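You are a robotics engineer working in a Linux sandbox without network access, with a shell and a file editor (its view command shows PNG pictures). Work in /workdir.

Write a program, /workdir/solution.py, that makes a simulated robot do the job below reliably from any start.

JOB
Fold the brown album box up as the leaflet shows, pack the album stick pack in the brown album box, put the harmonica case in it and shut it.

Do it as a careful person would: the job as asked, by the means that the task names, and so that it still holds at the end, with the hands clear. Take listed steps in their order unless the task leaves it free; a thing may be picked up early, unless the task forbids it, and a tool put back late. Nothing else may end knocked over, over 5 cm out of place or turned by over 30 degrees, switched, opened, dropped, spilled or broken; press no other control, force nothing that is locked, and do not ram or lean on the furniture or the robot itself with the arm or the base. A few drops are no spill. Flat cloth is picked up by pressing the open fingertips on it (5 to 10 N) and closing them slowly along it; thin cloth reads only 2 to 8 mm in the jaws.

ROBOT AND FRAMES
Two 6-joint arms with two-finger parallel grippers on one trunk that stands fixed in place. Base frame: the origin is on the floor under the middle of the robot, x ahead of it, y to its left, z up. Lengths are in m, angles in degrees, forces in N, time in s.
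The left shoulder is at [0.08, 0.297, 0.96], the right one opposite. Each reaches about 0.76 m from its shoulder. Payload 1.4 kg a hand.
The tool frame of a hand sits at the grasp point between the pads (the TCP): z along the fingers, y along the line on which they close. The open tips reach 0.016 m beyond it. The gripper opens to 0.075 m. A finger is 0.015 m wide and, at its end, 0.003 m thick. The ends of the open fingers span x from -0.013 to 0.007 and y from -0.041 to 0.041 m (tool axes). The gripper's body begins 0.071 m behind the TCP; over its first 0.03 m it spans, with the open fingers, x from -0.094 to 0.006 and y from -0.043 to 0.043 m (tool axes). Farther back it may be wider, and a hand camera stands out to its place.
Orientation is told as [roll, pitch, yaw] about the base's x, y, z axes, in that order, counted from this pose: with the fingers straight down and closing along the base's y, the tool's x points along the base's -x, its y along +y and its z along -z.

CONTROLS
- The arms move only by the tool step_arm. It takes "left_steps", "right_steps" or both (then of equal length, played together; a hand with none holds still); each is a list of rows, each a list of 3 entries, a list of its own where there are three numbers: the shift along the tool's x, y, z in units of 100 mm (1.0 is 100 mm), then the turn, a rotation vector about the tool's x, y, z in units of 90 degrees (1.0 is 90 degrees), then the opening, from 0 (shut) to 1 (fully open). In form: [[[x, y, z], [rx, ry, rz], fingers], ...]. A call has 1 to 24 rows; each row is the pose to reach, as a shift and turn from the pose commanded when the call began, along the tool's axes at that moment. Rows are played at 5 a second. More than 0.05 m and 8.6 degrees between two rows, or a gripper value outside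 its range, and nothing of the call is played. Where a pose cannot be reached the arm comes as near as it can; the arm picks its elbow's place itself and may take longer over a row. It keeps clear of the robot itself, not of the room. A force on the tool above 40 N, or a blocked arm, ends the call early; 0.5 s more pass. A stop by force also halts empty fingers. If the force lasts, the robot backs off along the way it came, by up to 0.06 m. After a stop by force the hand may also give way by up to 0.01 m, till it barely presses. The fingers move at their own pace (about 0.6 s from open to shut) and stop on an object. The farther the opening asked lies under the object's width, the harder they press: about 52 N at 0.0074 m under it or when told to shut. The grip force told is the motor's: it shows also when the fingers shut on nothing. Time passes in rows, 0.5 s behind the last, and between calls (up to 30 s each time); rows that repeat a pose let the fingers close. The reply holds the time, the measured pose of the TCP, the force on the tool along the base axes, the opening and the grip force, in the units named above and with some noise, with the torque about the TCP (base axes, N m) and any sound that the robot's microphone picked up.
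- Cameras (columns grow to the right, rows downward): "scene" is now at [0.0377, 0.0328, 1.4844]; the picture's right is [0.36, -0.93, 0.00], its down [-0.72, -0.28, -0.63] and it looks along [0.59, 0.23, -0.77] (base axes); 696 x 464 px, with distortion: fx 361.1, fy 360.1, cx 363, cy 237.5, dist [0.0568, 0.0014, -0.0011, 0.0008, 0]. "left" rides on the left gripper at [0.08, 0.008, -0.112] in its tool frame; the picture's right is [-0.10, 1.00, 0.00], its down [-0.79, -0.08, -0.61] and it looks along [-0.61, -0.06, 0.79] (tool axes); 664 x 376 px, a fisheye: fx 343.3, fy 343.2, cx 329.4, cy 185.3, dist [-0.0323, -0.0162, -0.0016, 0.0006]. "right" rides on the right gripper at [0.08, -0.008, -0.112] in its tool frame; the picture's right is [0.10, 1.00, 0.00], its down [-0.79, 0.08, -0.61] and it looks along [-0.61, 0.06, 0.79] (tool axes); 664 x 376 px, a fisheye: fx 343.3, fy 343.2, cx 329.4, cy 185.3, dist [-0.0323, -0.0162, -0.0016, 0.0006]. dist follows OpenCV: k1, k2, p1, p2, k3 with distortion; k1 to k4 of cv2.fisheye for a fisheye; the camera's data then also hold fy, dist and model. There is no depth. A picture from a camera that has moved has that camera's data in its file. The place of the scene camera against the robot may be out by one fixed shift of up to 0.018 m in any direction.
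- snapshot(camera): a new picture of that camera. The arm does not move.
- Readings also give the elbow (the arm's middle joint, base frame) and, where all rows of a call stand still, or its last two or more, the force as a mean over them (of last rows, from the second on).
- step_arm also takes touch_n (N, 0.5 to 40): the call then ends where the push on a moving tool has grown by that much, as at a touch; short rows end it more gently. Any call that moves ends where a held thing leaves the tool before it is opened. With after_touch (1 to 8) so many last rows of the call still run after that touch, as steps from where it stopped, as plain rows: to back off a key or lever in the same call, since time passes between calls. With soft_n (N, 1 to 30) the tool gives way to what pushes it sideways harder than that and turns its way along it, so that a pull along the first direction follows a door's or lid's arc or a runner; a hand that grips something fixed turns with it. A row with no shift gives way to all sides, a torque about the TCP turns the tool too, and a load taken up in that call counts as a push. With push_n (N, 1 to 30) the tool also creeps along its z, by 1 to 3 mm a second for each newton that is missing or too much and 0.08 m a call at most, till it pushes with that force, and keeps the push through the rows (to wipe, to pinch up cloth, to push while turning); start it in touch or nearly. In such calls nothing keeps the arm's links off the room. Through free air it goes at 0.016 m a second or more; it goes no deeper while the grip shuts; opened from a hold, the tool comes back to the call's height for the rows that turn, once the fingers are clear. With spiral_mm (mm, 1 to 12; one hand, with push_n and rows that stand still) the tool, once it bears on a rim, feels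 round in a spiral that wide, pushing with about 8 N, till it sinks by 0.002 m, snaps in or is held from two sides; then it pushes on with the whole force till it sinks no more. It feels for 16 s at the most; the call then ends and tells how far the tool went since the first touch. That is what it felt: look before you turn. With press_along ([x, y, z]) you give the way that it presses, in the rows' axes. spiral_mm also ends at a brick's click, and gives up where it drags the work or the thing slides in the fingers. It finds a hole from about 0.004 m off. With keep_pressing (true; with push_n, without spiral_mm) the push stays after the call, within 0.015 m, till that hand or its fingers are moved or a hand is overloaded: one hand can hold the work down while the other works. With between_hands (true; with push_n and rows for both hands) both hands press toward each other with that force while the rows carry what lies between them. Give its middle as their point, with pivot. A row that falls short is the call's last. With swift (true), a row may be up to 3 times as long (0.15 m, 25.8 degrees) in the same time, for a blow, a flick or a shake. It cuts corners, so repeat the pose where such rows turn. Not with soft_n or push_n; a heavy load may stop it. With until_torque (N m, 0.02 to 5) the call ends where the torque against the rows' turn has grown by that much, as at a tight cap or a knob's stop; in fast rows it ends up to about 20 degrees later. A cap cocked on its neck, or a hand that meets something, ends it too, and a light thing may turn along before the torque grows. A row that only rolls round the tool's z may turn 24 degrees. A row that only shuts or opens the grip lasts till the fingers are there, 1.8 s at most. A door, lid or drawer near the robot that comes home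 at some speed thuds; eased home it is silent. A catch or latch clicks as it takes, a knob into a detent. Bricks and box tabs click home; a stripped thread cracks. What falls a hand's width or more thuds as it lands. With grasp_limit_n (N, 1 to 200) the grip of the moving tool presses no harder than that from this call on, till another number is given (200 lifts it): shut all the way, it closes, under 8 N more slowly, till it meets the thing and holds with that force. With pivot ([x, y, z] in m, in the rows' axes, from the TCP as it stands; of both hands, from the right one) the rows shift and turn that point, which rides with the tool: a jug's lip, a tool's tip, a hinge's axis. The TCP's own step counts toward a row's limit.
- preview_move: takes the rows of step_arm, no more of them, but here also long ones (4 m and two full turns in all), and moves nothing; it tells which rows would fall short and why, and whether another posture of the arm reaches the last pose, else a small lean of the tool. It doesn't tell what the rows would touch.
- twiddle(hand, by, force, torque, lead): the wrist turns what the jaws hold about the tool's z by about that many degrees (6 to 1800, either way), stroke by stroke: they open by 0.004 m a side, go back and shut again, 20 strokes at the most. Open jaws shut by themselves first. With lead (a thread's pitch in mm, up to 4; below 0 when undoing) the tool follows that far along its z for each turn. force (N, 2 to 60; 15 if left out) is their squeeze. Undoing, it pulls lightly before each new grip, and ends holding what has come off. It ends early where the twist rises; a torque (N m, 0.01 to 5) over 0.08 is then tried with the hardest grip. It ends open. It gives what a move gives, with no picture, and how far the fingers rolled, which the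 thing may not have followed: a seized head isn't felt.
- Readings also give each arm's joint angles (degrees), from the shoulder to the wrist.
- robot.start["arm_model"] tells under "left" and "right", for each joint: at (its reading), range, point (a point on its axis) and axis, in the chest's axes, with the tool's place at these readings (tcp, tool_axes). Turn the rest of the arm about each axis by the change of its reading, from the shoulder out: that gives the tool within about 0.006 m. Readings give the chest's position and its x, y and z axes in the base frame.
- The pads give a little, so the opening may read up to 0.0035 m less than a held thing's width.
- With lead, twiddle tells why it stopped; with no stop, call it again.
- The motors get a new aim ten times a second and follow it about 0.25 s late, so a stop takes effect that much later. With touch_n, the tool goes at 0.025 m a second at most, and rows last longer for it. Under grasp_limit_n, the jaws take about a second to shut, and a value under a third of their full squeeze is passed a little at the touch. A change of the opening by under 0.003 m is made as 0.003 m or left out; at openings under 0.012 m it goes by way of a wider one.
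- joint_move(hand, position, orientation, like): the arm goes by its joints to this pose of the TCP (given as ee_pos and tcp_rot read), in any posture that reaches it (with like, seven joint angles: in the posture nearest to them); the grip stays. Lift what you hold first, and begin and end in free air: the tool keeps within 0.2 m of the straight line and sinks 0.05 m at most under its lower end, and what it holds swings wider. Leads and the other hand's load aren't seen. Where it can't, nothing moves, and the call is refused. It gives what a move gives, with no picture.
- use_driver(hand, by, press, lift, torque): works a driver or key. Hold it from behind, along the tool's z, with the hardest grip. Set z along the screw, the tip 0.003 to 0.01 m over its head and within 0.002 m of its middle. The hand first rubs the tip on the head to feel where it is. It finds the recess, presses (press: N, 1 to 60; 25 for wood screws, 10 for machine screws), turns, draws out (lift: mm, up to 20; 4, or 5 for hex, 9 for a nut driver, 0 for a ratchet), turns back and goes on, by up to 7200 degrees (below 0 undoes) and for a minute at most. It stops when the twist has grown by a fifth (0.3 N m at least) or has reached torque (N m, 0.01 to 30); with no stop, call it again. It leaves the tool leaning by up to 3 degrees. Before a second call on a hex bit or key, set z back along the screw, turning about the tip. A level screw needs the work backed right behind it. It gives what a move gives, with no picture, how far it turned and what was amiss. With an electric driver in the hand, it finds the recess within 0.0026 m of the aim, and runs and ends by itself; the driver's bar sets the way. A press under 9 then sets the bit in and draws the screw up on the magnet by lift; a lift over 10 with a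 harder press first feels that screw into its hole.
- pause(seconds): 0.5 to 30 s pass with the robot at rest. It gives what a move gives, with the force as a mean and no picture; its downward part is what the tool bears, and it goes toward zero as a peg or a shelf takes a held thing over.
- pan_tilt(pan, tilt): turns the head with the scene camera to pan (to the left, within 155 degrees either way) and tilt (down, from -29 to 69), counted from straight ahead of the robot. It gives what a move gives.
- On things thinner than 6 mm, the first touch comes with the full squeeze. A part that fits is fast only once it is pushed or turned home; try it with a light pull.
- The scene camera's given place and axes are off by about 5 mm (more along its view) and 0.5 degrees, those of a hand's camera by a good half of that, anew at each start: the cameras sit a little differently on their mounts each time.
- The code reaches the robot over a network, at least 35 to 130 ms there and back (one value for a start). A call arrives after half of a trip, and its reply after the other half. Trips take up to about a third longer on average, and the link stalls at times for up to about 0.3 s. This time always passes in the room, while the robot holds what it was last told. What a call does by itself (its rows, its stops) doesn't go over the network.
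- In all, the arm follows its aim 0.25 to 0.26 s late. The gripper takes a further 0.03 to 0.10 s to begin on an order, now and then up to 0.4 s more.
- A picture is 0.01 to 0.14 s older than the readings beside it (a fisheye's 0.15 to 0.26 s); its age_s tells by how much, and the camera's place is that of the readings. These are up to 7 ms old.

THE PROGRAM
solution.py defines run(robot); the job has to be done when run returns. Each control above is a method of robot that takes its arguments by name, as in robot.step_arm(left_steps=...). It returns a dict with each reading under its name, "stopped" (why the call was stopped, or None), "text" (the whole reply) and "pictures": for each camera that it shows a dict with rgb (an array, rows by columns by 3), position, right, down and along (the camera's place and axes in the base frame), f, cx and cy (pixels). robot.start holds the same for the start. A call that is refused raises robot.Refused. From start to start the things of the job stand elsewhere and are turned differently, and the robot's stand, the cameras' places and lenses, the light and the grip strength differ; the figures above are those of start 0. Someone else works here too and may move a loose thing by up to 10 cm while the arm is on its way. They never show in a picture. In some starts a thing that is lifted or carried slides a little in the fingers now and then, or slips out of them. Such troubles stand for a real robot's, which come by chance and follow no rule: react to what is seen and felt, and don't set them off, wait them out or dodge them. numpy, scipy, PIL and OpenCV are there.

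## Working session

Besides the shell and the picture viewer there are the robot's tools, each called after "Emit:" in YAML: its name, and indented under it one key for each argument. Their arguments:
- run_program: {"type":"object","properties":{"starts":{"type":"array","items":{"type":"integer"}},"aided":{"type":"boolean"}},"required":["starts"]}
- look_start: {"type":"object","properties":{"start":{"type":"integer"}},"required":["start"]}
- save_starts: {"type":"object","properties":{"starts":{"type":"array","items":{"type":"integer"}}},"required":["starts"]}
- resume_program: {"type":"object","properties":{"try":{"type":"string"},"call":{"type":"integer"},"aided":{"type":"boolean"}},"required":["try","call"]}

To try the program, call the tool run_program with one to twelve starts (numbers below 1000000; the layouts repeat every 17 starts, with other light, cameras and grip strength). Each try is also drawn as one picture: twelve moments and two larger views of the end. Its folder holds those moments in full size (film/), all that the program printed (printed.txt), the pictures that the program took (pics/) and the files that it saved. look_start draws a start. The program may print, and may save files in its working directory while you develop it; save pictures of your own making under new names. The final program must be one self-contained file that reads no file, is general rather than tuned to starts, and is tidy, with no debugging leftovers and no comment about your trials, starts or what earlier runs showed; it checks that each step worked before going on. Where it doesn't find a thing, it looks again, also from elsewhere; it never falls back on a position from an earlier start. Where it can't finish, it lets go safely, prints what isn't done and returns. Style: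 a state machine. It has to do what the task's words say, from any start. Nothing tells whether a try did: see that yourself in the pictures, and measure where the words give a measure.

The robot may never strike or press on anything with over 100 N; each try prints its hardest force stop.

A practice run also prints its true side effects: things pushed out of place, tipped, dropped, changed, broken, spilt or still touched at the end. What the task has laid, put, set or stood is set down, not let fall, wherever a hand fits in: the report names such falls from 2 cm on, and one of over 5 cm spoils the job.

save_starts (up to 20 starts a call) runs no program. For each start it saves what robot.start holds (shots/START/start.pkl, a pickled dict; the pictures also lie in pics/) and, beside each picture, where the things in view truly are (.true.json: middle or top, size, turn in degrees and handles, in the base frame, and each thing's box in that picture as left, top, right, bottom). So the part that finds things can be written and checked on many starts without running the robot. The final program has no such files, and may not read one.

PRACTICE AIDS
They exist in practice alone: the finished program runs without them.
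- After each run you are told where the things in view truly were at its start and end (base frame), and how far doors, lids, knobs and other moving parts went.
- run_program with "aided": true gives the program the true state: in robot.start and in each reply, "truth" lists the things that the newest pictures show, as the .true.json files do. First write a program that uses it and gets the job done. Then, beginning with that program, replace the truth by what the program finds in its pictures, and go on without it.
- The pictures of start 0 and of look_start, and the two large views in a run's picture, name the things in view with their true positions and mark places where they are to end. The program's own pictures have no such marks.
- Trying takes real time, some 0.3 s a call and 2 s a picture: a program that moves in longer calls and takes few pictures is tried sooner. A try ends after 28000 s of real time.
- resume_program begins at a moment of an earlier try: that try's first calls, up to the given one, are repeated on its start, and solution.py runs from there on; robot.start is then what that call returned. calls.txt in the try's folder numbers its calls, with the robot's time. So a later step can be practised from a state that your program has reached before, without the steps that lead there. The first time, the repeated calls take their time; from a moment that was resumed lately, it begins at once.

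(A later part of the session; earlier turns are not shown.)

```bash
cd /workdir/dev; cat src/10_geom.py src/20_card.py src/40_arm.py
```

```text
import cv2
import numpy as np
from scipy import ndimage

# Lengths in the base frame are metres, those on the card are millimetres, angles are degrees.
TABLE = 0.74
EX, EY, EZ = np.eye(3)
RAD = np.pi / 180


# ---------------------------------------------------------------- rotations and cameras

def unit(v):
    v = np.asarray(v, float)
    return v / (np.linalg.norm(v, axis=-1, keepdims=True) + 1e-12)


def rot(vector):
    """Rotation matrix of a rotation vector in degrees."""
    return cv2.Rodrigues(np.asarray(vector, float) * RAD)[0]


def rotvec(R):
    """Rotation vector, in degrees, of a rotation matrix."""
    v = np.array([R[2, 1] - R[1, 2], R[0, 2] - R[2, 0], R[1, 0] - R[0, 1]]) / 2
    sine, cosine = np.linalg.norm(v), (np.trace(R) - 1) / 2
    if cosine < -0.99:
        return cv2.Rodrigues(R)[0].ravel() / RAD
    return v * (np.arctan2(sine, cosine) / (sine + 1e-12) / RAD)


def sin(a):
    return np.sin(a * RAD)


def cos(a):
    return np.cos(a * RAD)


def wrap(a, period=360):
    return (a + period / 2) % period - period / 2


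DOWN = np.diag([-1.0, 1.0, -1.0])


def from_rpy(rpy):
    return rot(EZ * rpy[2]) @ rot(EY * rpy[1]) @ rot(EX * rpy[0]) @ DOWN


def to_rpy(R):
    M = R @ DOWN
    return np.array([np.arctan2(M[2, 1], M[2, 2]), -np.arcsin(M[2, 0]), np.arctan2(M[1, 0], M[0, 0])]) / RAD


class Camera:
    """A lens at a place; the rows of `axes` are the picture's right, down and along."""

    def __init__(self, picture, place, axes, lens=(0, 0, 0)):
        self.place, self.axes = place, axes
        self.size = picture["rgb"].shape[1::-1]
        self.focal = np.array([picture["f"], picture["fy"]]) * (1 + lens[0] / 100)
        self.middle = np.array([picture["cx"] + lens[1], picture["cy"] + lens[2]])
        self.dist = np.array(picture["dist"], float)
        self.fisheye = picture["model"] == "fisheye"

    def project(self, points):
        q = (points - self.place) @ self.axes.T
        d = self.dist
        if self.fisheye:
            r = np.hypot(q[..., 0], q[..., 1]) + 1e-12
            t = np.arctan2(r, q[..., 2])
            s = np.minimum(t * t, 2.5)
            flat = q[..., :2] * (t * (1 + s * (d[0] + s * (d[1] + s * (d[2] + s * d[3])))) / r)[..., None]
        else:
            depth = np.maximum(q[..., 2], 1e-3)
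            x, y = np.clip(q[..., 0] / depth, -3, 3), np.clip(q[..., 1] / depth, -3, 3)
            s = x * x + y * y
            k = 1 + s * (d[0] + s * (d[1] + s * d[4]))
            flat = np.stack([x * k + 2 * d[2] * x * y + d[3] * (s + 2 * x * x),
                             y * k + d[2] * (s + 2 * y * y) + 2 * d[3] * x * y], -1)
        return flat * self.focal + self.middle

    def inside(self, pixels, border=4):
        return ((pixels > border) & (pixels < np.array(self.size) - 1 - border)).all(-1)


def sample(image, pixels):
    return ndimage.map_coordinates(image, [pixels[..., 1], pixels[..., 0]], order=1, mode="nearest")


# ---------------------------------------------------------------- the arms' geometry

ROOT = {"left": np.array([0.06, 0.3, 0.96]), "right": np.array([0.06, -0.3, 0.96])}
UPPER, FORE, FORE_BEND = 0.264, np.hypot(0.245, 0.06), np.arctan2(0.06, 0.245) / RAD
JOINT_LOW = np.array([-148, -88, 2, -88, 2, -118.0])
JOINT_HIGH = np.array([148, 118, 175, 88, 178, 118.0])
STIFFNESS = np.array([80, 80, 80, 10, 10, 10.0]) * RAD      # N m a degree
TIP_Z, TIP_THICK, FULL_OPEN = 0.016, 0.003, 0.075
TIP = np.array([0, 0, TIP_Z])
ROLL_TO_TOOL = np.array([[0, 0, 1], [0, 1, 0], [-1, 0, 0.0]])


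def forward(hand, q):
    """Place and axes of the tool, and a point on and the direction of each joint's axis."""
    points, axes = np.empty((6, 3)), np.empty((6, 3))
    p, R = ROOT[hand], np.eye(3)
    links = ((0, 0, 0), (0.02, 0, 0), (0, 0, UPPER), (0.245, 0, 0.06), (0.074, 0, 0), (0, 0, 0))
    turns = ((EZ, q[0]), (EY, q[1]), (EY, q[2] - 90), (EY, q[3]), (-EZ, q[4] - 90), (EX, q[5]))
    for i, (link, (axis, angle)) in enumerate(zip(links, turns)):
        p = p + R @ link
        R = R @ rot(axis * angle)
        points[i], axes[i] = p, R @ axis
    return p + R @ (0.1663, 0, -0.044), R @ ROLL_TO_TOOL, points, axes


def inverse(hand, p, R):
    """Joint angles for a tool pose, and by how many mm the arm is short of being stretched out."""
    along = R[:, 2]
    wrist = p - 0.1663 * along - 0.044 * R[:, 0] - ROOT[hand]
    q1 = np.arctan2(wrist[1], wrist[0])
    out, side = np.array([np.cos(q1), np.sin(q1), 0]), np.array([-np.sin(q1), np.cos(q1), 0])
    dip = np.arctan2(-along[2], along @ out)
    u, w = wrist @ out - 0.074 * np.cos(dip) - 0.02, wrist[2] + 0.074 * np.sin(dip)
    span = np.hypot(u, w)
    bend = np.arccos(np.clip((span ** 2 - UPPER ** 2 - FORE ** 2) / (2 * UPPER * FORE), -1, 1))
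    q2 = (np.arctan2(u, w) - np.arctan2(FORE * np.sin(bend), UPPER + FORE * np.cos(bend))) / RAD
    q3 = bend / RAD + FORE_BEND
    x0 = -np.sin(dip) * out - np.cos(dip) * EZ
    roll = np.arctan2(R[:, 1] @ -x0, R[:, 0] @ x0) / RAD
    q = [q1 / RAD, q2, q3, dip / RAD - (q2 + q3 - 90), 90 - np.arcsin(np.clip(along @ side, -1, 1)) / RAD, roll]
    return np.array(q), (UPPER + FORE - span) * 1000


def joint_room(hand, p, R):
    """How far a pose is from the arm's limits (degrees or mm, whichever is less)."""
    q, slack = inverse(hand, p, R)
    return min((q - JOINT_LOW).min(), (JOINT_HIGH - q).min(), slack)


def gravity_torque(hand, q):
    p, R, points, axes = forward(hand, q)
    middles = np.array([(points[1] + points[2]) / 2, (points[2] + points[3]) / 2, points[4],
                        points[5] + axes[5] * 0.04, p + R @ (-0.04, 0, -0.1)])
    masses = np.triu(np.tile([1.2, 1.0, 0.45, 0.4, 0.7], (6, 1)), -1)
    arms = masses @ middles - masses.sum(1)[:, None] * points
    return 9.81 * (arms[:, 0] * axes[:, 1] - arms[:, 1] * axes[:, 0])


# ---------------------------------------------------------------- the card

THICK = 3.0
HALF_X, HALF_Y, WALL = 96.6, 81.7, 49.0
SIDES = (("L", -1), ("R", 1))


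def cut_pattern():
    """Each panel's parent, a point of its crease, its way out from there and its outline, flat, in mm."""
    def band(x0, y0, x1, y1):
        return [(-x0, y0), (x0, y0), (x1, y1), (-x1, y1)]

    panels = {
        "base": (None, None, None, band(HALF_X, -HALF_Y, HALF_X, HALF_Y)),
        "front": ("base", (0, -HALF_Y), (0, -1), band(98, -HALF_Y, 98, -132)),
        "top": ("front", (0, -130.6), (0, -1), band(95, -130.6, 95, -137.1)),
        "inner": ("top", (0, -137.1), (0, -1), band(93.9, -137.1, 91.5, -186.1)),
        "back": ("base", (0, HALF_Y), (0, 1), band(HALF_X, HALF_Y, HALF_X, 131.8)),
        "lid": ("back", (0, 130.6), (0, 1), band(93.8, 130.6, 93.8, 285)),
        "flap": ("lid", (0, 283.7), (0, 1), band(88.7, 283.7, 76.5, 327)),
    }
    halves = {
        "tab": ("inner", (0, -186.1), (0, -1), [(37, -186.1), (72, -186.1), (72, -189), (37, -189)]),
        "side": ("base", (HALF_X, 0), (1, 0), [(HALF_X, -78.3), (145.8, -78.3), (145.8, 78.3), (HALF_X, 78.3)]),
        "front ear": ("side", (121, -78.3), (0, -1),
                      [(99, -78.3), (144.2, -78.3), (144.2, -118.5), (134, -139.2), (99, -139.2)]),
        "back ear": ("side", (121, 78.3), (0, 1), [(99, 78.3), (144.2, 78.3), (144.2, 115), (134.4, 135), (99, 135)]),
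        "wing": ("lid", (92, 207), (1, 0), [(92, 136.3), (102, 139.4), (111.6, 146.3), (122.8, 160.6),
                                            (134.2, 182), (134.2, 262), (92, 278.9)]),
    }
    for tag, s in SIDES:
        for name, (parent, crease, out, outline) in halves.items():
            panels[f"{name} {tag}"] = (f"side {tag}" if parent == "side" else parent, (s * crease[0], crease[1]),
                                       (s * out[0], out[1]), [(s * x, y) for x, y in outline])
    return panels


PANELS = cut_pattern()
NAMES = list(PANELS)
CREASES = [name for name in NAMES[1:] if not name.startswith("tab")]


class Card:
    """The blank as hinged slabs, with sample points along their edges."""

    def __init__(self, step=4.0):
        self.planes, rows = [], []
        for i, name in enumerate(NAMES):
            outline = np.array(PANELS[name][3], float)
            planes = [(0, 0, 1, THICK), (0, 0, -1, 0)]
            for a, b in zip(outline, np.roll(outline, -1, 0)):
                t = unit(b - a)
                m = np.array([t[1], -t[0]])
                m *= np.sign(m @ (a - outline.mean(0)))
                planes.append((*m, 0, m @ a))
                count = max(1, int(np.linalg.norm(b - a) / step))
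                for k in range(count):
                    p = a + (b - a) * (k + 0.5) / count
                    rows += [(i, *p, z, *t, 0, *m, 0, 0, 0, up) for z, up in ((0, -1), (THICK, 1))]
            self.planes.append(np.array(planes, float))
        rows = np.array(rows)
        self.panel = rows[:, 0].astype(int)
        self.point, self.tangent, self.outward, self.normal = np.split(rows[:, 1:], 4, axis=1)
        self.point = self.point / 1000

    @staticmethod
    def frames(pose, angles):
        """Rotation and offset of each panel, from the flat pattern into the base frame."""
        placed = {"base": (rot(EZ * pose[2]), np.array([pose[0] / 1000, pose[1] / 1000, TABLE]))}
        for name in NAMES[1:]:
            parent, crease, out, _ = PANELS[name]
            R, o = placed[parent]
            turn = rot(np.array([out[1], -out[0], 0]) * angles.get(name, 0.0))
            h = np.array([*crease, THICK / 2]) / 1000
            placed[name] = (R @ turn, o + R @ (h - turn @ h))
        return np.array([placed[n][0] for n in NAMES]), np.array([placed[n][1] for n in NAMES])

    def points(self, frames, which):
        i = self.panel[which]
        return np.einsum("nij,nj->ni", frames[0][i], self.point[which]) + frames[1][i]

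    def cast(self, frames, origin, rays):
        """The panel that each ray meets first (-1 for none) and how far away."""
        nearest, who = np.full(len(rays), 9.0), np.full(len(rays), -1)
        for i, planes in enumerate(self.planes):
            slope = rays @ frames[0][i] @ planes[:, :3].T
            gap = planes[:, 3] / 1000 - planes[:, :3] @ ((origin - frames[1][i]) @ frames[0][i])
            t = gap / np.where(abs(slope) < 1e-9, 1e-9, slope)
            enter, leave = np.where(slope < 0, t, -9).max(1), np.where(slope >= 0, t, 9).min(1)
            hit = (enter < leave) & (enter > 0) & (enter < nearest)
            nearest[hit], who[hit] = enter[hit], i
        return who, nearest

    def contours(self, frames, camera, among=None):
        """Visible contour samples: their numbers, pixels, outward normals and whether no card lies beyond."""
        which = np.arange(len(self.panel)) if among is None else np.flatnonzero(among)
        R, world = frames[0][self.panel[which]], self.points(frames, which)
        t, m, n = (np.einsum("nij,nj->ni", R, v[which]) for v in (self.tangent, self.outward, self.normal))
        view, pixels = world - camera.place, camera.project(world)
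        keep = (((view * m).sum(1) < 0) != ((view * n).sum(1) < 0)) & camera.inside(pixels)
        keep &= view @ camera.axes[2] > 0.03
        which, world, view, pixels, t, away = (a[keep] for a in (which, world, view, pixels, t, m + n))
        out = unit(np.cross(t, view))
        out *= np.sign((out * away).sum(1))[:, None]
        far = np.linalg.norm(view, axis=1)
        probes = np.vstack([view - out * 0.0004, view + out * 0.0012, view + out * far[:, None] * 0.012])
        who, depth = (a.reshape(3, -1) for a in self.cast(frames, camera.place, unit(probes)))
        normals = unit((camera.project(world + t * 0.001) - pixels)[:, ::-1] * (1, -1))
        normals *= np.sign((normals * (camera.project(world + out * 0.001) - pixels)).sum(1))[:, None]
        keep = (who[0] == self.panel[which]) & (abs(depth[0] - far) < 0.012) & (depth[1:] > far + 0.008).all(0)
        return which[keep], pixels[keep], normals[keep], (who[1:] < 0).all(0)[keep]


CARD = Card()


# ---------------------------------------------------------------- moving the arms

class Pose:
    """A point of the tool at a place, with the tool's axes, its opening and the push that it is to give."""

    def __init__(self, at, R, width, point=TIP, push=(0, 0, 0), twist=(0, 0, 0), aim=None):
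        self.at, self.R, self.width, self.point = np.asarray(at, float), R, width, np.asarray(point, float)
        self.push, self.twist = np.asarray(push, float), np.asarray(twist, float)
        self.aim = width if aim is None else aim        # the opening that is asked for

    @property
    def tcp(self):
        return self.at - self.R @ self.point

    def but(self, **changes):
        fields = dict(vars(self), aim=None) if "width" in changes else vars(self)
        return Pose(**{**fields, **changes})

    def towards(self, other, k):
        mixed = {name: value + (getattr(other, name) - value) * k for name, value in vars(self).items()}
        return Pose(**{**mixed, "R": self.R @ rot(rotvec(self.R.T @ other.R) * k)})


class Arm:
    """Turns true poses into commands that allow for the soft joints and their friction."""

    def __init__(self, hand, rig):
        self.hand, self.rig = hand, rig
        self.stiction = np.array([0.15, 0.3, 0.35, 0.45, 0.45, 0.3])
        self.command = self.read()
        self.opening = min(FULL_OPEN, self.width)
        self.drift = np.zeros(6)
        self.push, self.twist, self.load = np.zeros(3), np.zeros(3), np.zeros(6)

    def read(self):
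        return np.array(self.rig.reply[self.hand + "_ee_pos"]), from_rpy(self.rig.reply[self.hand + "_tcp_rot"])

    @property
    def q(self):
        return inverse(self.hand, *self.read())[0]

    @property
    def width(self):
        return self.rig.reply[self.hand + "_gripper_width"]

    def friction(self, q, load=0):
        return self.stiction + 0.07 * abs(gravity_torque(self.hand, q) + load) / STIFFNESS

    def strain(self):
        return inverse(self.hand, *self.command)[0] - self.q

    def state(self):
        q = self.q
        lag = np.clip((self.strain() + self.load / STIFFNESS) / self.friction(q, self.load), -1, 1)
        return q, lag, self.load, self.width

    def tool(self):
        return self.rig.belief.true_tool(self.hand, *self.state()[:3])

    def here(self, point=TIP):
        p, R = self.tool()
        return Pose(p + R @ point, R, self.width, point, self.push, self.twist, self.opening)

    def felt(self, point=TIP):
        """The push that the tool gives at this point, from how far the joints trail their commands."""
        q = self.q
        p, R, points, axes = forward(self.hand, q)
        friction = self.friction(q, self.load)
        lever = np.cross(axes, p + R @ point - points) / (STIFFNESS * friction)[:, None]
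        return np.linalg.lstsq(lever, self.strain() / friction - self.drift, rcond=None)[0]

    def motor_angles(self, pose):
        """The readings at which the tool truly has this pose, and the load on the joints there."""
        belief = self.rig.belief
        q = belief.link_angles(self.hand, pose.tcp, pose.R)[0]
        p, R, points, axes = forward(self.hand, q)
        load = -(np.cross(axes, p + R @ pose.point - points) @ pose.push + axes @ pose.twist)
        return q - belief.link_error(self.hand, q, 0, load), load

    def plan(self, way, speed, spin, start=None):
        """Commands, five a second, along straight lines through the poses of `way`."""
        last = start or self.here(way[0].point)
        before, rows, (p0, R0) = self.motor_angles(last)[0], [], self.command
        for goal in way:
            count = max(np.linalg.norm(goal.at - last.at) / speed, np.linalg.norm(rotvec(last.R.T @ goal.R)) / spin,
                        np.linalg.norm(goal.push - last.push) / 25, 0.01)
            count = int(np.ceil(count * 5))
            for k in range(1, count + 1):
                pose = last.towards(goal, k / count)
                q, self.load = self.motor_angles(pose)
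                self.drift = np.clip(self.drift + (q - before) / 0.1, -1, 1)
                give = self.drift * (self.friction(q, self.load) + Belief.PLAY) - self.load / STIFFNESS
                p, R = forward(self.hand, q + give)[:2]
                turn = rotvec(R0.T @ R)
                parts = int(max(np.linalg.norm(p - p0) / 0.047, np.linalg.norm(turn) / 8.3)) + 1
                rows += [(p0 + (p - p0) * j / parts, R0 @ rot(turn * j / parts), pose.aim) for j in range(1, parts + 1)]
                before, p0, R0 = q, p, R
            last = goal
        self.push, self.twist = last.push, last.twist
        return rows

    def glide(self, *way, speed=0.08, spin=35, dwell=0, start=None, **options):
        rows = self.plan(way, speed, spin, start)
        return self.rig.play({self: rows + rows[-1:] * dwell}, **options)

    def jump(self, pose):
        """A quick move by the joints, through free air."""
        before, q = self.q, self.motor_angles(pose)[0]
        self.drift = np.clip((q - before) / 0.5, -1, 1)
        p, R = forward(self.hand, q + self.drift * self.friction(q))[:2]
        self.rig.call("joint_move", hand=self.hand, position=p.tolist(), orientation=to_rpy(R).tolist())
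        self.push, self.twist, self.load = np.zeros(3), np.zeros(3), np.zeros(6)
        self.command = self.read() if self.rig.reply["stopped"] else (p, R)
        if not self.rig.reply["stopped"]:
            excess = np.clip(self.strain() * self.drift - self.friction(q), -0.3, 0.3)
            self.stiction = np.maximum(self.stiction + 0.15 * excess * (abs(q - before) > 3), 0.05)
        return not self.rig.reply["stopped"]


class Rig:
    """The robot with its latest readings."""

    def __init__(self, robot):
        self.robot, self.reply = robot, robot.start
        self.belief = Belief(robot.start)
        self.arms = {hand: Arm(hand, self) for hand in ROOT}

    def call(self, control, **arguments):
        self.reply = {**self.reply, **getattr(self.robot, control)(**arguments)}
        return self.reply

    def play(self, plans, **options):
        """Sends planned commands; tells whether all of them were played."""
        length = max(len(rows) for rows in plans.values())
        for first in range(0, length, 24):
            parts = {arm: (rows + rows[-1:] * length)[first:min(first + 24, length)] for arm, rows in plans.items()}
            steps = {}
            for arm, rows in parts.items():
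                p0, R0 = arm.command
                steps[arm.hand + "_steps"] = [[((p - p0) @ R0 * 10).tolist(), (rotvec(R0.T @ R) / 90).tolist(),
                                               float(np.clip(aim / FULL_OPEN, 0, 1))] for p, R, aim in rows]
            reply = self.call("step_arm", **steps, **options)
            cut_short = reply["stopped"] or "out of reach" in reply["text"]
            for arm, rows in parts.items():
                arm.command, arm.opening = (arm.read() if cut_short else rows[-1][:2]), rows[-1][2]
            if cut_short:
                return False
        return True

    def view(self, name):
        picture = self.call("snapshot", camera=name)["pictures"][name]
        view = View(name, picture, {hand: arm.state() for hand, arm in self.arms.items()})
        self.belief.admit(view)
        return view
```

```bash
cd /workdir/dev; cat src/30_est.py dbg.py xp.py
```

```text
# ---------------------------------------------------------------- pictures

def finger_outline(sign):
    """Points and directions along the contour of a fully open fingertip, in the tool frame."""
    corners = np.array([(-23.8, 37.8, -6), (-6, 37.8, 16), (5.4, 37.8, 16), (5.4, 40.7, 16), (5.4, 44.7, -6)])
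    corners = corners * (1, sign, 1) / 1000
    shares = (np.linspace(0, 0.85, 9), np.linspace(0.2, 0.8, 7), np.linspace(0.4, 0.6, 3), np.linspace(0.12, 1, 12))
    steps = np.diff(corners, axis=0)
    return (np.vstack([c + np.outer(k, d) for c, d, k in zip(corners, steps, shares)]),
            np.vstack([np.tile(d, (len(k), 1)) for d, k in zip(steps, shares)]))


def paint_hull(mask, camera, corners):
    i, j = np.triu_indices(len(corners), 1)
    k = np.linspace(0, 1, 6)[:, None, None]
    points = (corners[i] * k + corners[j] * (1 - k)).reshape(-1, 3)
    points = points[(points - camera.place) @ camera.axes[2] > 0.005]
    if len(points) > 2:
        cv2.fillConvexPoly(mask, cv2.convexHull(camera.project(points).astype(np.int32)), 1)


def hand_hulls(width):
    w = width / 2
    finger = np.array([(0.006, w, 0.017), (-0.008, w, 0.017), (0.006, w + 0.003, 0.017), (-0.008, w + 0.003, 0.017),
                       (0.006, w, -0.062), (-0.09, w, -0.062), (0.006, w + 0.019, -0.062), (-0.09, w + 0.01, -0.062)])
    reach = max(0.045, w + 0.02)
    body = np.array([(x, y, z) for x in (-0.094, 0.007) for y in (-reach, reach) for z in (-0.068, -0.1)])
    return [finger, finger * (1, -1, 1), body]


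CUBE = np.array([(x, y, z) for x in (-1, 1) for y in (-1, 1) for z in (-1, 1)], float)
PLATFORM = (np.array([-0.3, -0.43, 0.80]), np.array([0.168, 0.43, 0.895]))


def step_along(image, blind, pixels, normals, reach, least):
    """For each pixel, how far along its normal the image falls most steeply, and whether it does at all."""
    k = np.arange(-reach - 2, reach + 2.01, 0.5)
    grid = pixels[:, None] + normals[:, None] * k[None, :, None]
    aside = (normals[:, ::-1] * (1.5, -1.5))[:, None]
    profile = (sample(image, grid) + sample(image, grid + aside) + sample(image, grid - aside)) / 3
    fall = np.where(sample(blind, grid[:, 3:-3]) > 0, 0, profile[:, :-6] - profile[:, 6:])
    k = k[3:-3]
    best = np.clip(np.argmax(fall * (1 - 0.3 * (k / (reach + 1)) ** 2), 1), 1, len(k) - 2)
    a, b, c = (fall[np.arange(len(best)), best + i] for i in (-1, 0, 1))
    shift = k[best] + np.clip(0.25 * (a - c) / np.minimum(a - 2 * b + c, -1e-6), -0.5, 0.5)
    return shift, (b > least) & (a > 0) & (c > 0)


class View:
    """One picture with the arms' readings at that time."""

    def __init__(self, name, picture, arms):
        self.name, self.picture, self.arms = name, picture, arms
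        self.rgb = cv2.GaussianBlur(picture["rgb"].astype(np.float32), (0, 0), 0.7)
        self.brown = (self.rgb[..., 0] - self.rgb[..., 2]) / (self.rgb.sum(2) + 25)
        self.blind = None


# ---------------------------------------------------------------- what is known of the arms, cameras and card

class Belief:
    """Kalman filter over the errors of arms and cameras, the card's place and its creases' angles."""

    FLEX = np.array([0, 0.03, 0.02, 0.4, 0.9, 0.7])       # degrees a N m that the readings miss
    PLAY = np.array([0.2, 0.05, 0.02, 0.05, 0.05, 0.04])   # degrees that a link trails its motor
    ARM = ([(0, s) for s in (1, 1.5, 2, 3.5, 1.5, 3.5)]                              # joint zeros
           + [(0, 12), (0, 6), (0, 4), (0, 0.4), (-0.7, 0.6), (0, 0.3)]              # root
           + [(0, s) for s in (2.3, 2.3, 3.6, 0.3, 0.3, 0.3)]                        # camera mount
           + [(-0.4, 0.2), (0, 0.8), (-1.8, 0.9)])                                   # lens
    SCENE = [(0, s) for s in (12, 12, 14, 0.6, 0.6, 0.6, 0.5)]
    JITTER = (0.35, 0.35, 0.35, 0.1, 0.1, 0.1)

    def __init__(self, start):
        blocks = {"left": self.ARM, "right": self.ARM, "scene": self.SCENE, "box": [(0, 1)] * 3,
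                  "creases": [(0, 0.05)] * len(CREASES), "jitter": [(0, s) for s in self.JITTER]}
        ends = np.cumsum([len(b) for b in blocks.values()])
        self.part = {name: np.arange(end - len(b), end) for (name, b), end in zip(blocks.items(), ends)}
        prior = np.array(sum(blocks.values(), []), float)
        self.x, self.cov = prior[:, 0].copy(), np.diag(prior[:, 1] ** 2)
        self.mount = {}
        for hand in ROOT:
            picture, R = start["pictures"][hand], from_rpy(start[hand + "_tcp_rot"])
            axes = np.array([picture["right"], picture["down"], picture["along"]], float)
            self.mount[hand] = ((np.array(picture["position"]) - start[hand + "_ee_pos"]) @ R, axes @ R)

    # -- the card

    @property
    def box(self):
        return self.x[self.part["box"]]

    def angles(self, x=None):
        return dict(zip(CREASES, (self.x if x is None else x)[self.part["creases"]]))

    def frames(self, x=None):
        x = self.x if x is None else x
        return CARD.frames(x[self.part["box"]], self.angles(x))

    def slot(self, crease):
        return self.part["creases"][CREASES.index(crease)]

    def reset(self, index, value, spread):
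        index = np.atleast_1d(index)
        self.x[index] = value
        self.cov[index, :] = self.cov[:, index] = 0
        self.cov[index, index] = np.square(spread)

    def loosen(self, index, spread):
        self.cov[index, index] += np.square(spread)

    # -- the arms

    def link_error(self, hand, q, lag, load, x=None):
        zeros = (self.x if x is None else x)[self.part[hand][:6]]
        return zeros + self.FLEX * (gravity_torque(hand, q) + load) - self.PLAY * lag

    def root_error(self, hand, x=None):
        e = (self.x if x is None else x)[self.part[hand][6:12]]
        return e[:3] / 1000, rot(e[3:])

    def true_tool(self, hand, q, lag, load, x=None):
        p, R = forward(hand, q + self.link_error(hand, q, lag, load, x))[:2]
        shift, turn = self.root_error(hand, x)
        return ROOT[hand] + shift + turn @ (p - ROOT[hand]), turn @ R

    def link_angles(self, hand, p, R):
        """Angles of the links that put the tool truly at this pose, and the arm's slack."""
        shift, turn = self.root_error(hand)
        return inverse(hand, ROOT[hand] + (p - ROOT[hand] - shift) @ turn, turn.T @ R)

    # -- the cameras

    def camera(self, view, x=None):
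        """The camera of a view and, for a hand's camera, the tool's pose."""
        x = self.x if x is None else x
        e, jitter, picture = x[self.part[view.name]], x[self.part["jitter"]], view.picture
        if view.name == "scene":
            axes = np.array([picture["right"], picture["down"], picture["along"]], float)
            place = np.array(picture["position"]) + (e[:3] + jitter[:3]) / 1000
            return Camera(picture, place, rot(e[3:6] + jitter[3:] / 5) @ axes, (e[6], 0, 0)), None
        p, R = self.true_tool(view.name, *view.arms[view.name][:3], x)
        p, R = p + jitter[:3] / 1000, rot(jitter[3:]) @ R
        place, axes = self.mount[view.name]
        place = p + R @ (place + e[12:15] @ axes / 1000)
        return Camera(picture, place, rot(e[15:18]).T @ axes @ R.T, e[18:21]), (p, R)

    def admit(self, view):
        """Starts work on a new picture and marks the pixels that the robot covers."""
        self.reset(self.part["jitter"], 0, self.JITTER)
        camera, _ = self.camera(view)
        mask = np.zeros(view.brown.shape, np.uint8)
        for hand, (q, lag, load, width) in view.arms.items():
            p, R = self.true_tool(hand, q, lag, load)
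            for hull in hand_hulls(width):
                paint_hull(mask, camera, hull @ R.T + p)
            joints = forward(hand, q)[2]
            limbs = [(joints[0] - EZ * 0.06, joints[1]), (joints[1], joints[2]), (joints[2], joints[3])]
            if hand != view.name:
                limbs += [(joints[3], joints[4]), (joints[4], p + R @ (-0.044, 0, -0.11))]
                paint_hull(mask, camera, np.vstack([CUBE * 0.025 + (0.08, 0, -0.12), (-0.04, 0, -0.14)]) @ R.T + p)
            for a, b in limbs[:2 if hand == view.name else None]:
                paint_hull(mask, camera, np.vstack([a + CUBE * 0.036, b + CUBE * 0.036]))
        low, high = PLATFORM
        for y in np.linspace(low[1], high[1], 9)[:-1]:
            corners = [(x, y + dy, z) for x in (0.0, high[0]) for dy in (0, high[1] / 4) for z in (low[2], high[2])]
            paint_hull(mask, camera, np.array(corners))
        if camera.fisheye:
            rows, columns = np.indices(mask.shape)
            mask[np.hypot(columns - camera.middle[0], rows - camera.middle[1]) > 335] = 1
        view.blind = cv2.dilate(mask, np.ones((7, 7), np.uint8)).astype(np.float32)

    def solve(self, residual, used, start, scale):
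        """Robust iterated update from the present belief; gives the new state and its covariance."""
        x = start.copy()
        for _ in range(3):
            r = residual(x)
            J = np.empty((len(r), len(used)))
            for k, i in enumerate(used):
                y = x.copy()
                y[i] += 0.01
                J[:, k] = (residual(y) - r) / 0.01
            weight = 1 / (1 + (r / scale) ** 2) / max(scale, 0.8) ** 2
            info = J.T @ (J * weight[:, None])
            gain = self.cov[:, used] @ np.linalg.inv(np.eye(len(used)) + info @ self.cov[np.ix_(used, used)])
            x = self.x + gain @ (info @ (x - self.x)[used] - J.T @ (weight * r))
        cov = self.cov - gain @ info @ self.cov[used]
        return x, (cov + cov.T) / 2

    def fit_fingers(self, view):
        """Learns how a hand's camera is mounted from the open fingertips in its picture."""
        camera, (p, R) = self.camera(view)
        red = view.rgb[..., 0] / 200
        level = np.log(red + 0.05)
        shifts = np.stack(np.meshgrid(*[np.arange(-18, 19.0)] * 2), -1).reshape(-1, 1, 2)
        found = []
        for sign in (1, -1):
            points, along = finger_outline(sign)
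            pixels = camera.project(points @ R.T + p)
            normals = unit((camera.project((points + along * 0.01) @ R.T + p) - pixels)[:, ::-1] * (1, -1))
            normals *= np.sign(((pixels - pixels.mean(0)) * normals).sum())
            rise = sample(level, pixels + shifts + normals * 2) - sample(level, pixels + shifts - normals * 2)
            score = np.minimum(rise, 0.6).mean(1)
            if score.max() < 0.45:
                return False
            pixels = pixels + shifts[score.argmax()]
            shift, ok = step_along(red, np.zeros_like(red), pixels, -normals, 3, 0.06)
            found.append((points[ok], (pixels - normals * shift[:, None])[ok], normals[ok]))
        points, targets, normals = (np.vstack(a) for a in zip(*found))

        def residual(x):
            seen, (p, R) = self.camera(view, x)
            return ((seen.project(points @ R.T + p) - targets) * normals).sum(1)

        x = self.x
        for scale in (10, 2, 1):
            x, cov = self.solve(residual, self.part[view.name][12:], x, scale)
        if np.median(abs(residual(x))) > 0.5:
            return False
        self.x, self.cov = x, cov
        return True

    def unknowns(self, view):
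        loose = [i for i in self.part["creases"] if self.cov[i, i] > 0.01]
        return np.concatenate([self.part[view.name], self.part["box"], self.part["jitter"], loose]).astype(int)

    def align(self, view, span):
        """Slides and turns the card's contour over the picture; gives pixel pairs for the best overlay."""
        camera, _ = self.camera(view)
        which, pixels, normals, free = CARD.contours(self.frames(), camera)
        which, pixels, normals = which[free], pixels[free], normals[free]
        level = cv2.GaussianBlur(np.clip((view.brown - 0.09) / 0.05, -1, 1) * (1 - view.blind), (0, 0), 2.5)
        shifts = np.stack(np.meshgrid(*[np.arange(-span, span + 1, 4.0)] * 2), -1).reshape(-1, 1, 2)
        best = (-np.inf, None)
        for turn in np.arange(-6, 6.1, 2):
            turned = (pixels - camera.middle) @ rot(EZ * turn)[:2, :2] + camera.middle
            at, n = turned[::3] + shifts, normals[::3] * 5
            score = ((sample(level, at - n) - sample(level, at + n)) * camera.inside(at)).sum(1)
            if score.max() > best[0]:
                best = (score.max(), turned + shifts[score.argmax()])
        return which, best[1], normals

    def fit_card(self, view, reaches, span=0):
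        """Fits the card's contour to a picture; gives the state, its covariance and the share that fits."""
        used, x, cov, share = self.unknowns(view), self.x, self.cov, 0.0

        def residual(x):
            return ((self.camera(view, x)[0].project(CARD.points(self.frames(x), which)) - targets) * normals).sum(1)

        if span:
            which, targets, normals = self.align(view, span)
            x, cov = self.solve(residual, used, x, 10)
        for reach in reaches:
            which, pixels, normals, free = CARD.contours(self.frames(x), self.camera(view, x)[0])
            free &= sample(view.blind, pixels) == 0
            if free.sum() < 20:
                return self.x, self.cov, 0.0, 0
            which, pixels, normals = which[free], pixels[free], normals[free]
            shift, ok = step_along(view.brown, view.blind, pixels, normals, reach, 0.05)
            which, targets, normals = which[ok], (pixels + normals * shift[:, None])[ok], normals[ok]
            x, cov = self.solve(residual, used, x, 0.25 * reach)
            share = (abs(residual(x)) < 1.2).sum() / len(ok)
        return x, cov, share, len(ok)

# ---- development helpers
import json, pickle, os, time
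np.set_printoptions(precision=1, suppress=True, linewidth=220)
LOG = open('log.txt', 'w') if os.path.exists('solution.py') and not os.path.exists('dev') else None
def P(*a): print(*a, file=LOG, flush=True)
TN = {'left side':'side L','right side':'side R','left front ear':'front ear L','right front ear':'front ear R','left back ear':'back ear L','right back ear':'back ear R','front wall':'front','wall top':'top','inner wall':'inner','back wall':'back','lid':'lid','lid flap':'flap','left lid wing':'wing L','right lid wing':'wing R'}
def things(tr):
    if not tr: return {}
    tr = tr['things'] if isinstance(tr, dict) else tr
    return {t['name'].replace('brown album box', '').strip() or 'box': t for t in tr}
def short(n): return ''.join(w[0] for w in n.split()) if ' ' in n else n
def tstate(r):
    T = things(r.get('truth'))
    return ' '.join('%s=%.0f' % (short(TN[k]), t['now']) for k, t in sorted(T.items()) if 'now' in t and abs(t['now']) > 0.7) + (' box(%.0f,%.0f,%.0f,z%.0f,t%s)' % (T['box']['centre'][0]*1e3, T['box']['centre'][1]*1e3, T['box']['yaw'], T['box']['centre'][2]*1e3-741, T['box']['tilt']) if 'box' in T else '')
def bstate(b): return ' '.join('%s=%.0f' % (short(k), a) for k, a in b.angles().items() if abs(a) > 0.7) + ' box%s' % b.box
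def overlay(b, view, sc=1, x=None):
    im = cv2.resize(view.picture['rgb'][:, :, ::-1], None, fx=sc, fy=sc, interpolation=cv2.INTER_CUBIC)
    sel, uv, nr, bg = CARD.contours(b.frames(x), b.camera(view, x)[0])
    m = cv2.resize(view.blind.astype(np.uint8), None, fx=sc, fy=sc); cv2.drawContours(im, cv2.findContours(m, cv2.RETR_LIST, cv2.CHAIN_APPROX_NONE)[0], -1, (255, 0, 0), 1)
    for p, k in zip(uv, bg): cv2.circle(im, tuple(np.round(((p+.5)*sc-.5)*16).astype(int)), 12, (0, 0, 255) if k else (0, 255, 0), -1, cv2.LINE_AA, 4)
    return im if view.name == 'scene' else cv2.rotate(im, cv2.ROTATE_180)
_call = Rig.call
def _counted(self, control, **k):
    self.n = getattr(self, 'n', 0) + 1; r = _call(self, control, **k)
    if r['stopped']: P('  STOP', self.n, control, r['stopped'])
    for l in r['text'].split('\n'):
        if 'out of reach' in l or 'ound' in l or 'hear' in l: P('  TEXT', self.n, l[:200])
    return r
Rig.call = _counted

def ori(az, tilt=0, roll=0, side=0): return rot(EZ*az) @ rot(EX*side) @ rot(-EY*tilt) @ rot(EZ*roll) @ DOWN
def W(b, x, y, z):
    F = b.frames(); return F[1][0] + F[0][0] @ np.array([x, y, z]) / 1000
def inbox(b, p):
    F = b.frames(); return (p - F[1][0]) @ F[0][0] * 1000
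SEEN = {}
def look(rig, name, save=False):
    b = rig.belief; v = rig.view(name); k = SEEN.get(name, 0); SEEN[name] = k + 1
    if name != 'scene' and not SEEN.get(name + 'f') and rig.arms[name].width > 0.074: SEEN[name + 'f'] = b.fit_fingers(v)
    x, cov, share, n = b.fit_card(v, (10, 6, 3, 3) if k == 0 else (8, 4, 3), 44 if k < 3 else 0)
    if share > 0.6: b.x, b.cov = x, cov
    else: P('  look', name, 'share %.2f' % share, n)
    if save: cv2.imwrite('v%03d_%s.png' % (rig.n, name), overlay(b, v))
    return v
def park(rig, h):
    s = np.sign(ROOT[h][1]); rig.arms[h].jump(Pose(ROOT[h] + [0.16, 0.22 * s, 0.03], ori(50 * s), 0.075))
def setup(robot, hands=('left',)):
    rig = Rig(robot); b = rig.belief; T = things(robot.start['truth'])['box']
    b.reset(b.part['box'], [T['centre'][0] * 1e3, T['centre'][1] * 1e3, T['yaw']], [2, 2, 0.7])
    for h in ROOT: rig.arms[h].jump(rig.arms[h].here().but(at=rig.arms[h].here().at + EZ * 0.005))
    for h in hands:
        park(rig, 'left' if h == 'right' else 'right')
        for (x, y, z), tilt, roll, side in (((-10, 30, 150), 10, 0, 0), ((-30, -20, 110), 20, 70, 10), ((-20, 60, 120), 0, -70, -10), ((-10, -40, 90), 30, -20, 0)):
            t = W(b, x, y, z); t[0] = max(t[0], 0.33); v = t - ROOT[h]; az = np.arctan2(v[1], v[0]) / RAD
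            rig.arms[h].jump(Pose(t, ori(az, tilt + (15 if h == 'right' else 0), roll, side), 0.075)); rig.call('pause', seconds=0.5); look(rig, h)
    return rig, b
PIV = {'lid flap': (0, 283.7), 'wall top': (0, -130.6), 'front wall': (0, -81.7), 'back wall': (0, 81.7), 'lid': (0, 130.6), 'left side': (-96.6, 0), 'right side': (96.6, 0)}
def truepose(T):
    ks = [k for k in PIV if k in T and abs(T[k]['pivot'][2] - 0.7415) < 0.0016]
    A = np.array([(0, 0)] + [PIV[k] for k in ks]) @ [1, 1j]; Bq = np.array([T['box']['centre'][:2]] + [T[k]['pivot'][:2] for k in ks]) @ [1e3, 1e3j]
    z = ((Bq - Bq.mean()) * np.conj(A - A.mean())).sum() + 6000 * np.exp(1j * T['box']['yaw'] * RAD); z /= abs(z); c = Bq.mean() - z * A.mean()
    return np.array([c.real, c.imag, np.angle(z) / RAD])
def mirror(rig, box=False):
    """copy the true angles (and the box's place) into the belief"""
    b = rig.belief; T = things(rig.reply.get('truth'))
    for k, t in T.items():
        if 'now' in t: b.reset(b.slot(TN[k]), t['now'], 0.05 if abs(t['now']) < 0.3 else 0.5)
    if box and 'box' in T:
        if not hasattr(rig, 'off'): rig.off = b.box - truepose(T)
        b.reset(b.part['box'], truepose(T) + rig.off, [1, 1, 0.4])
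```

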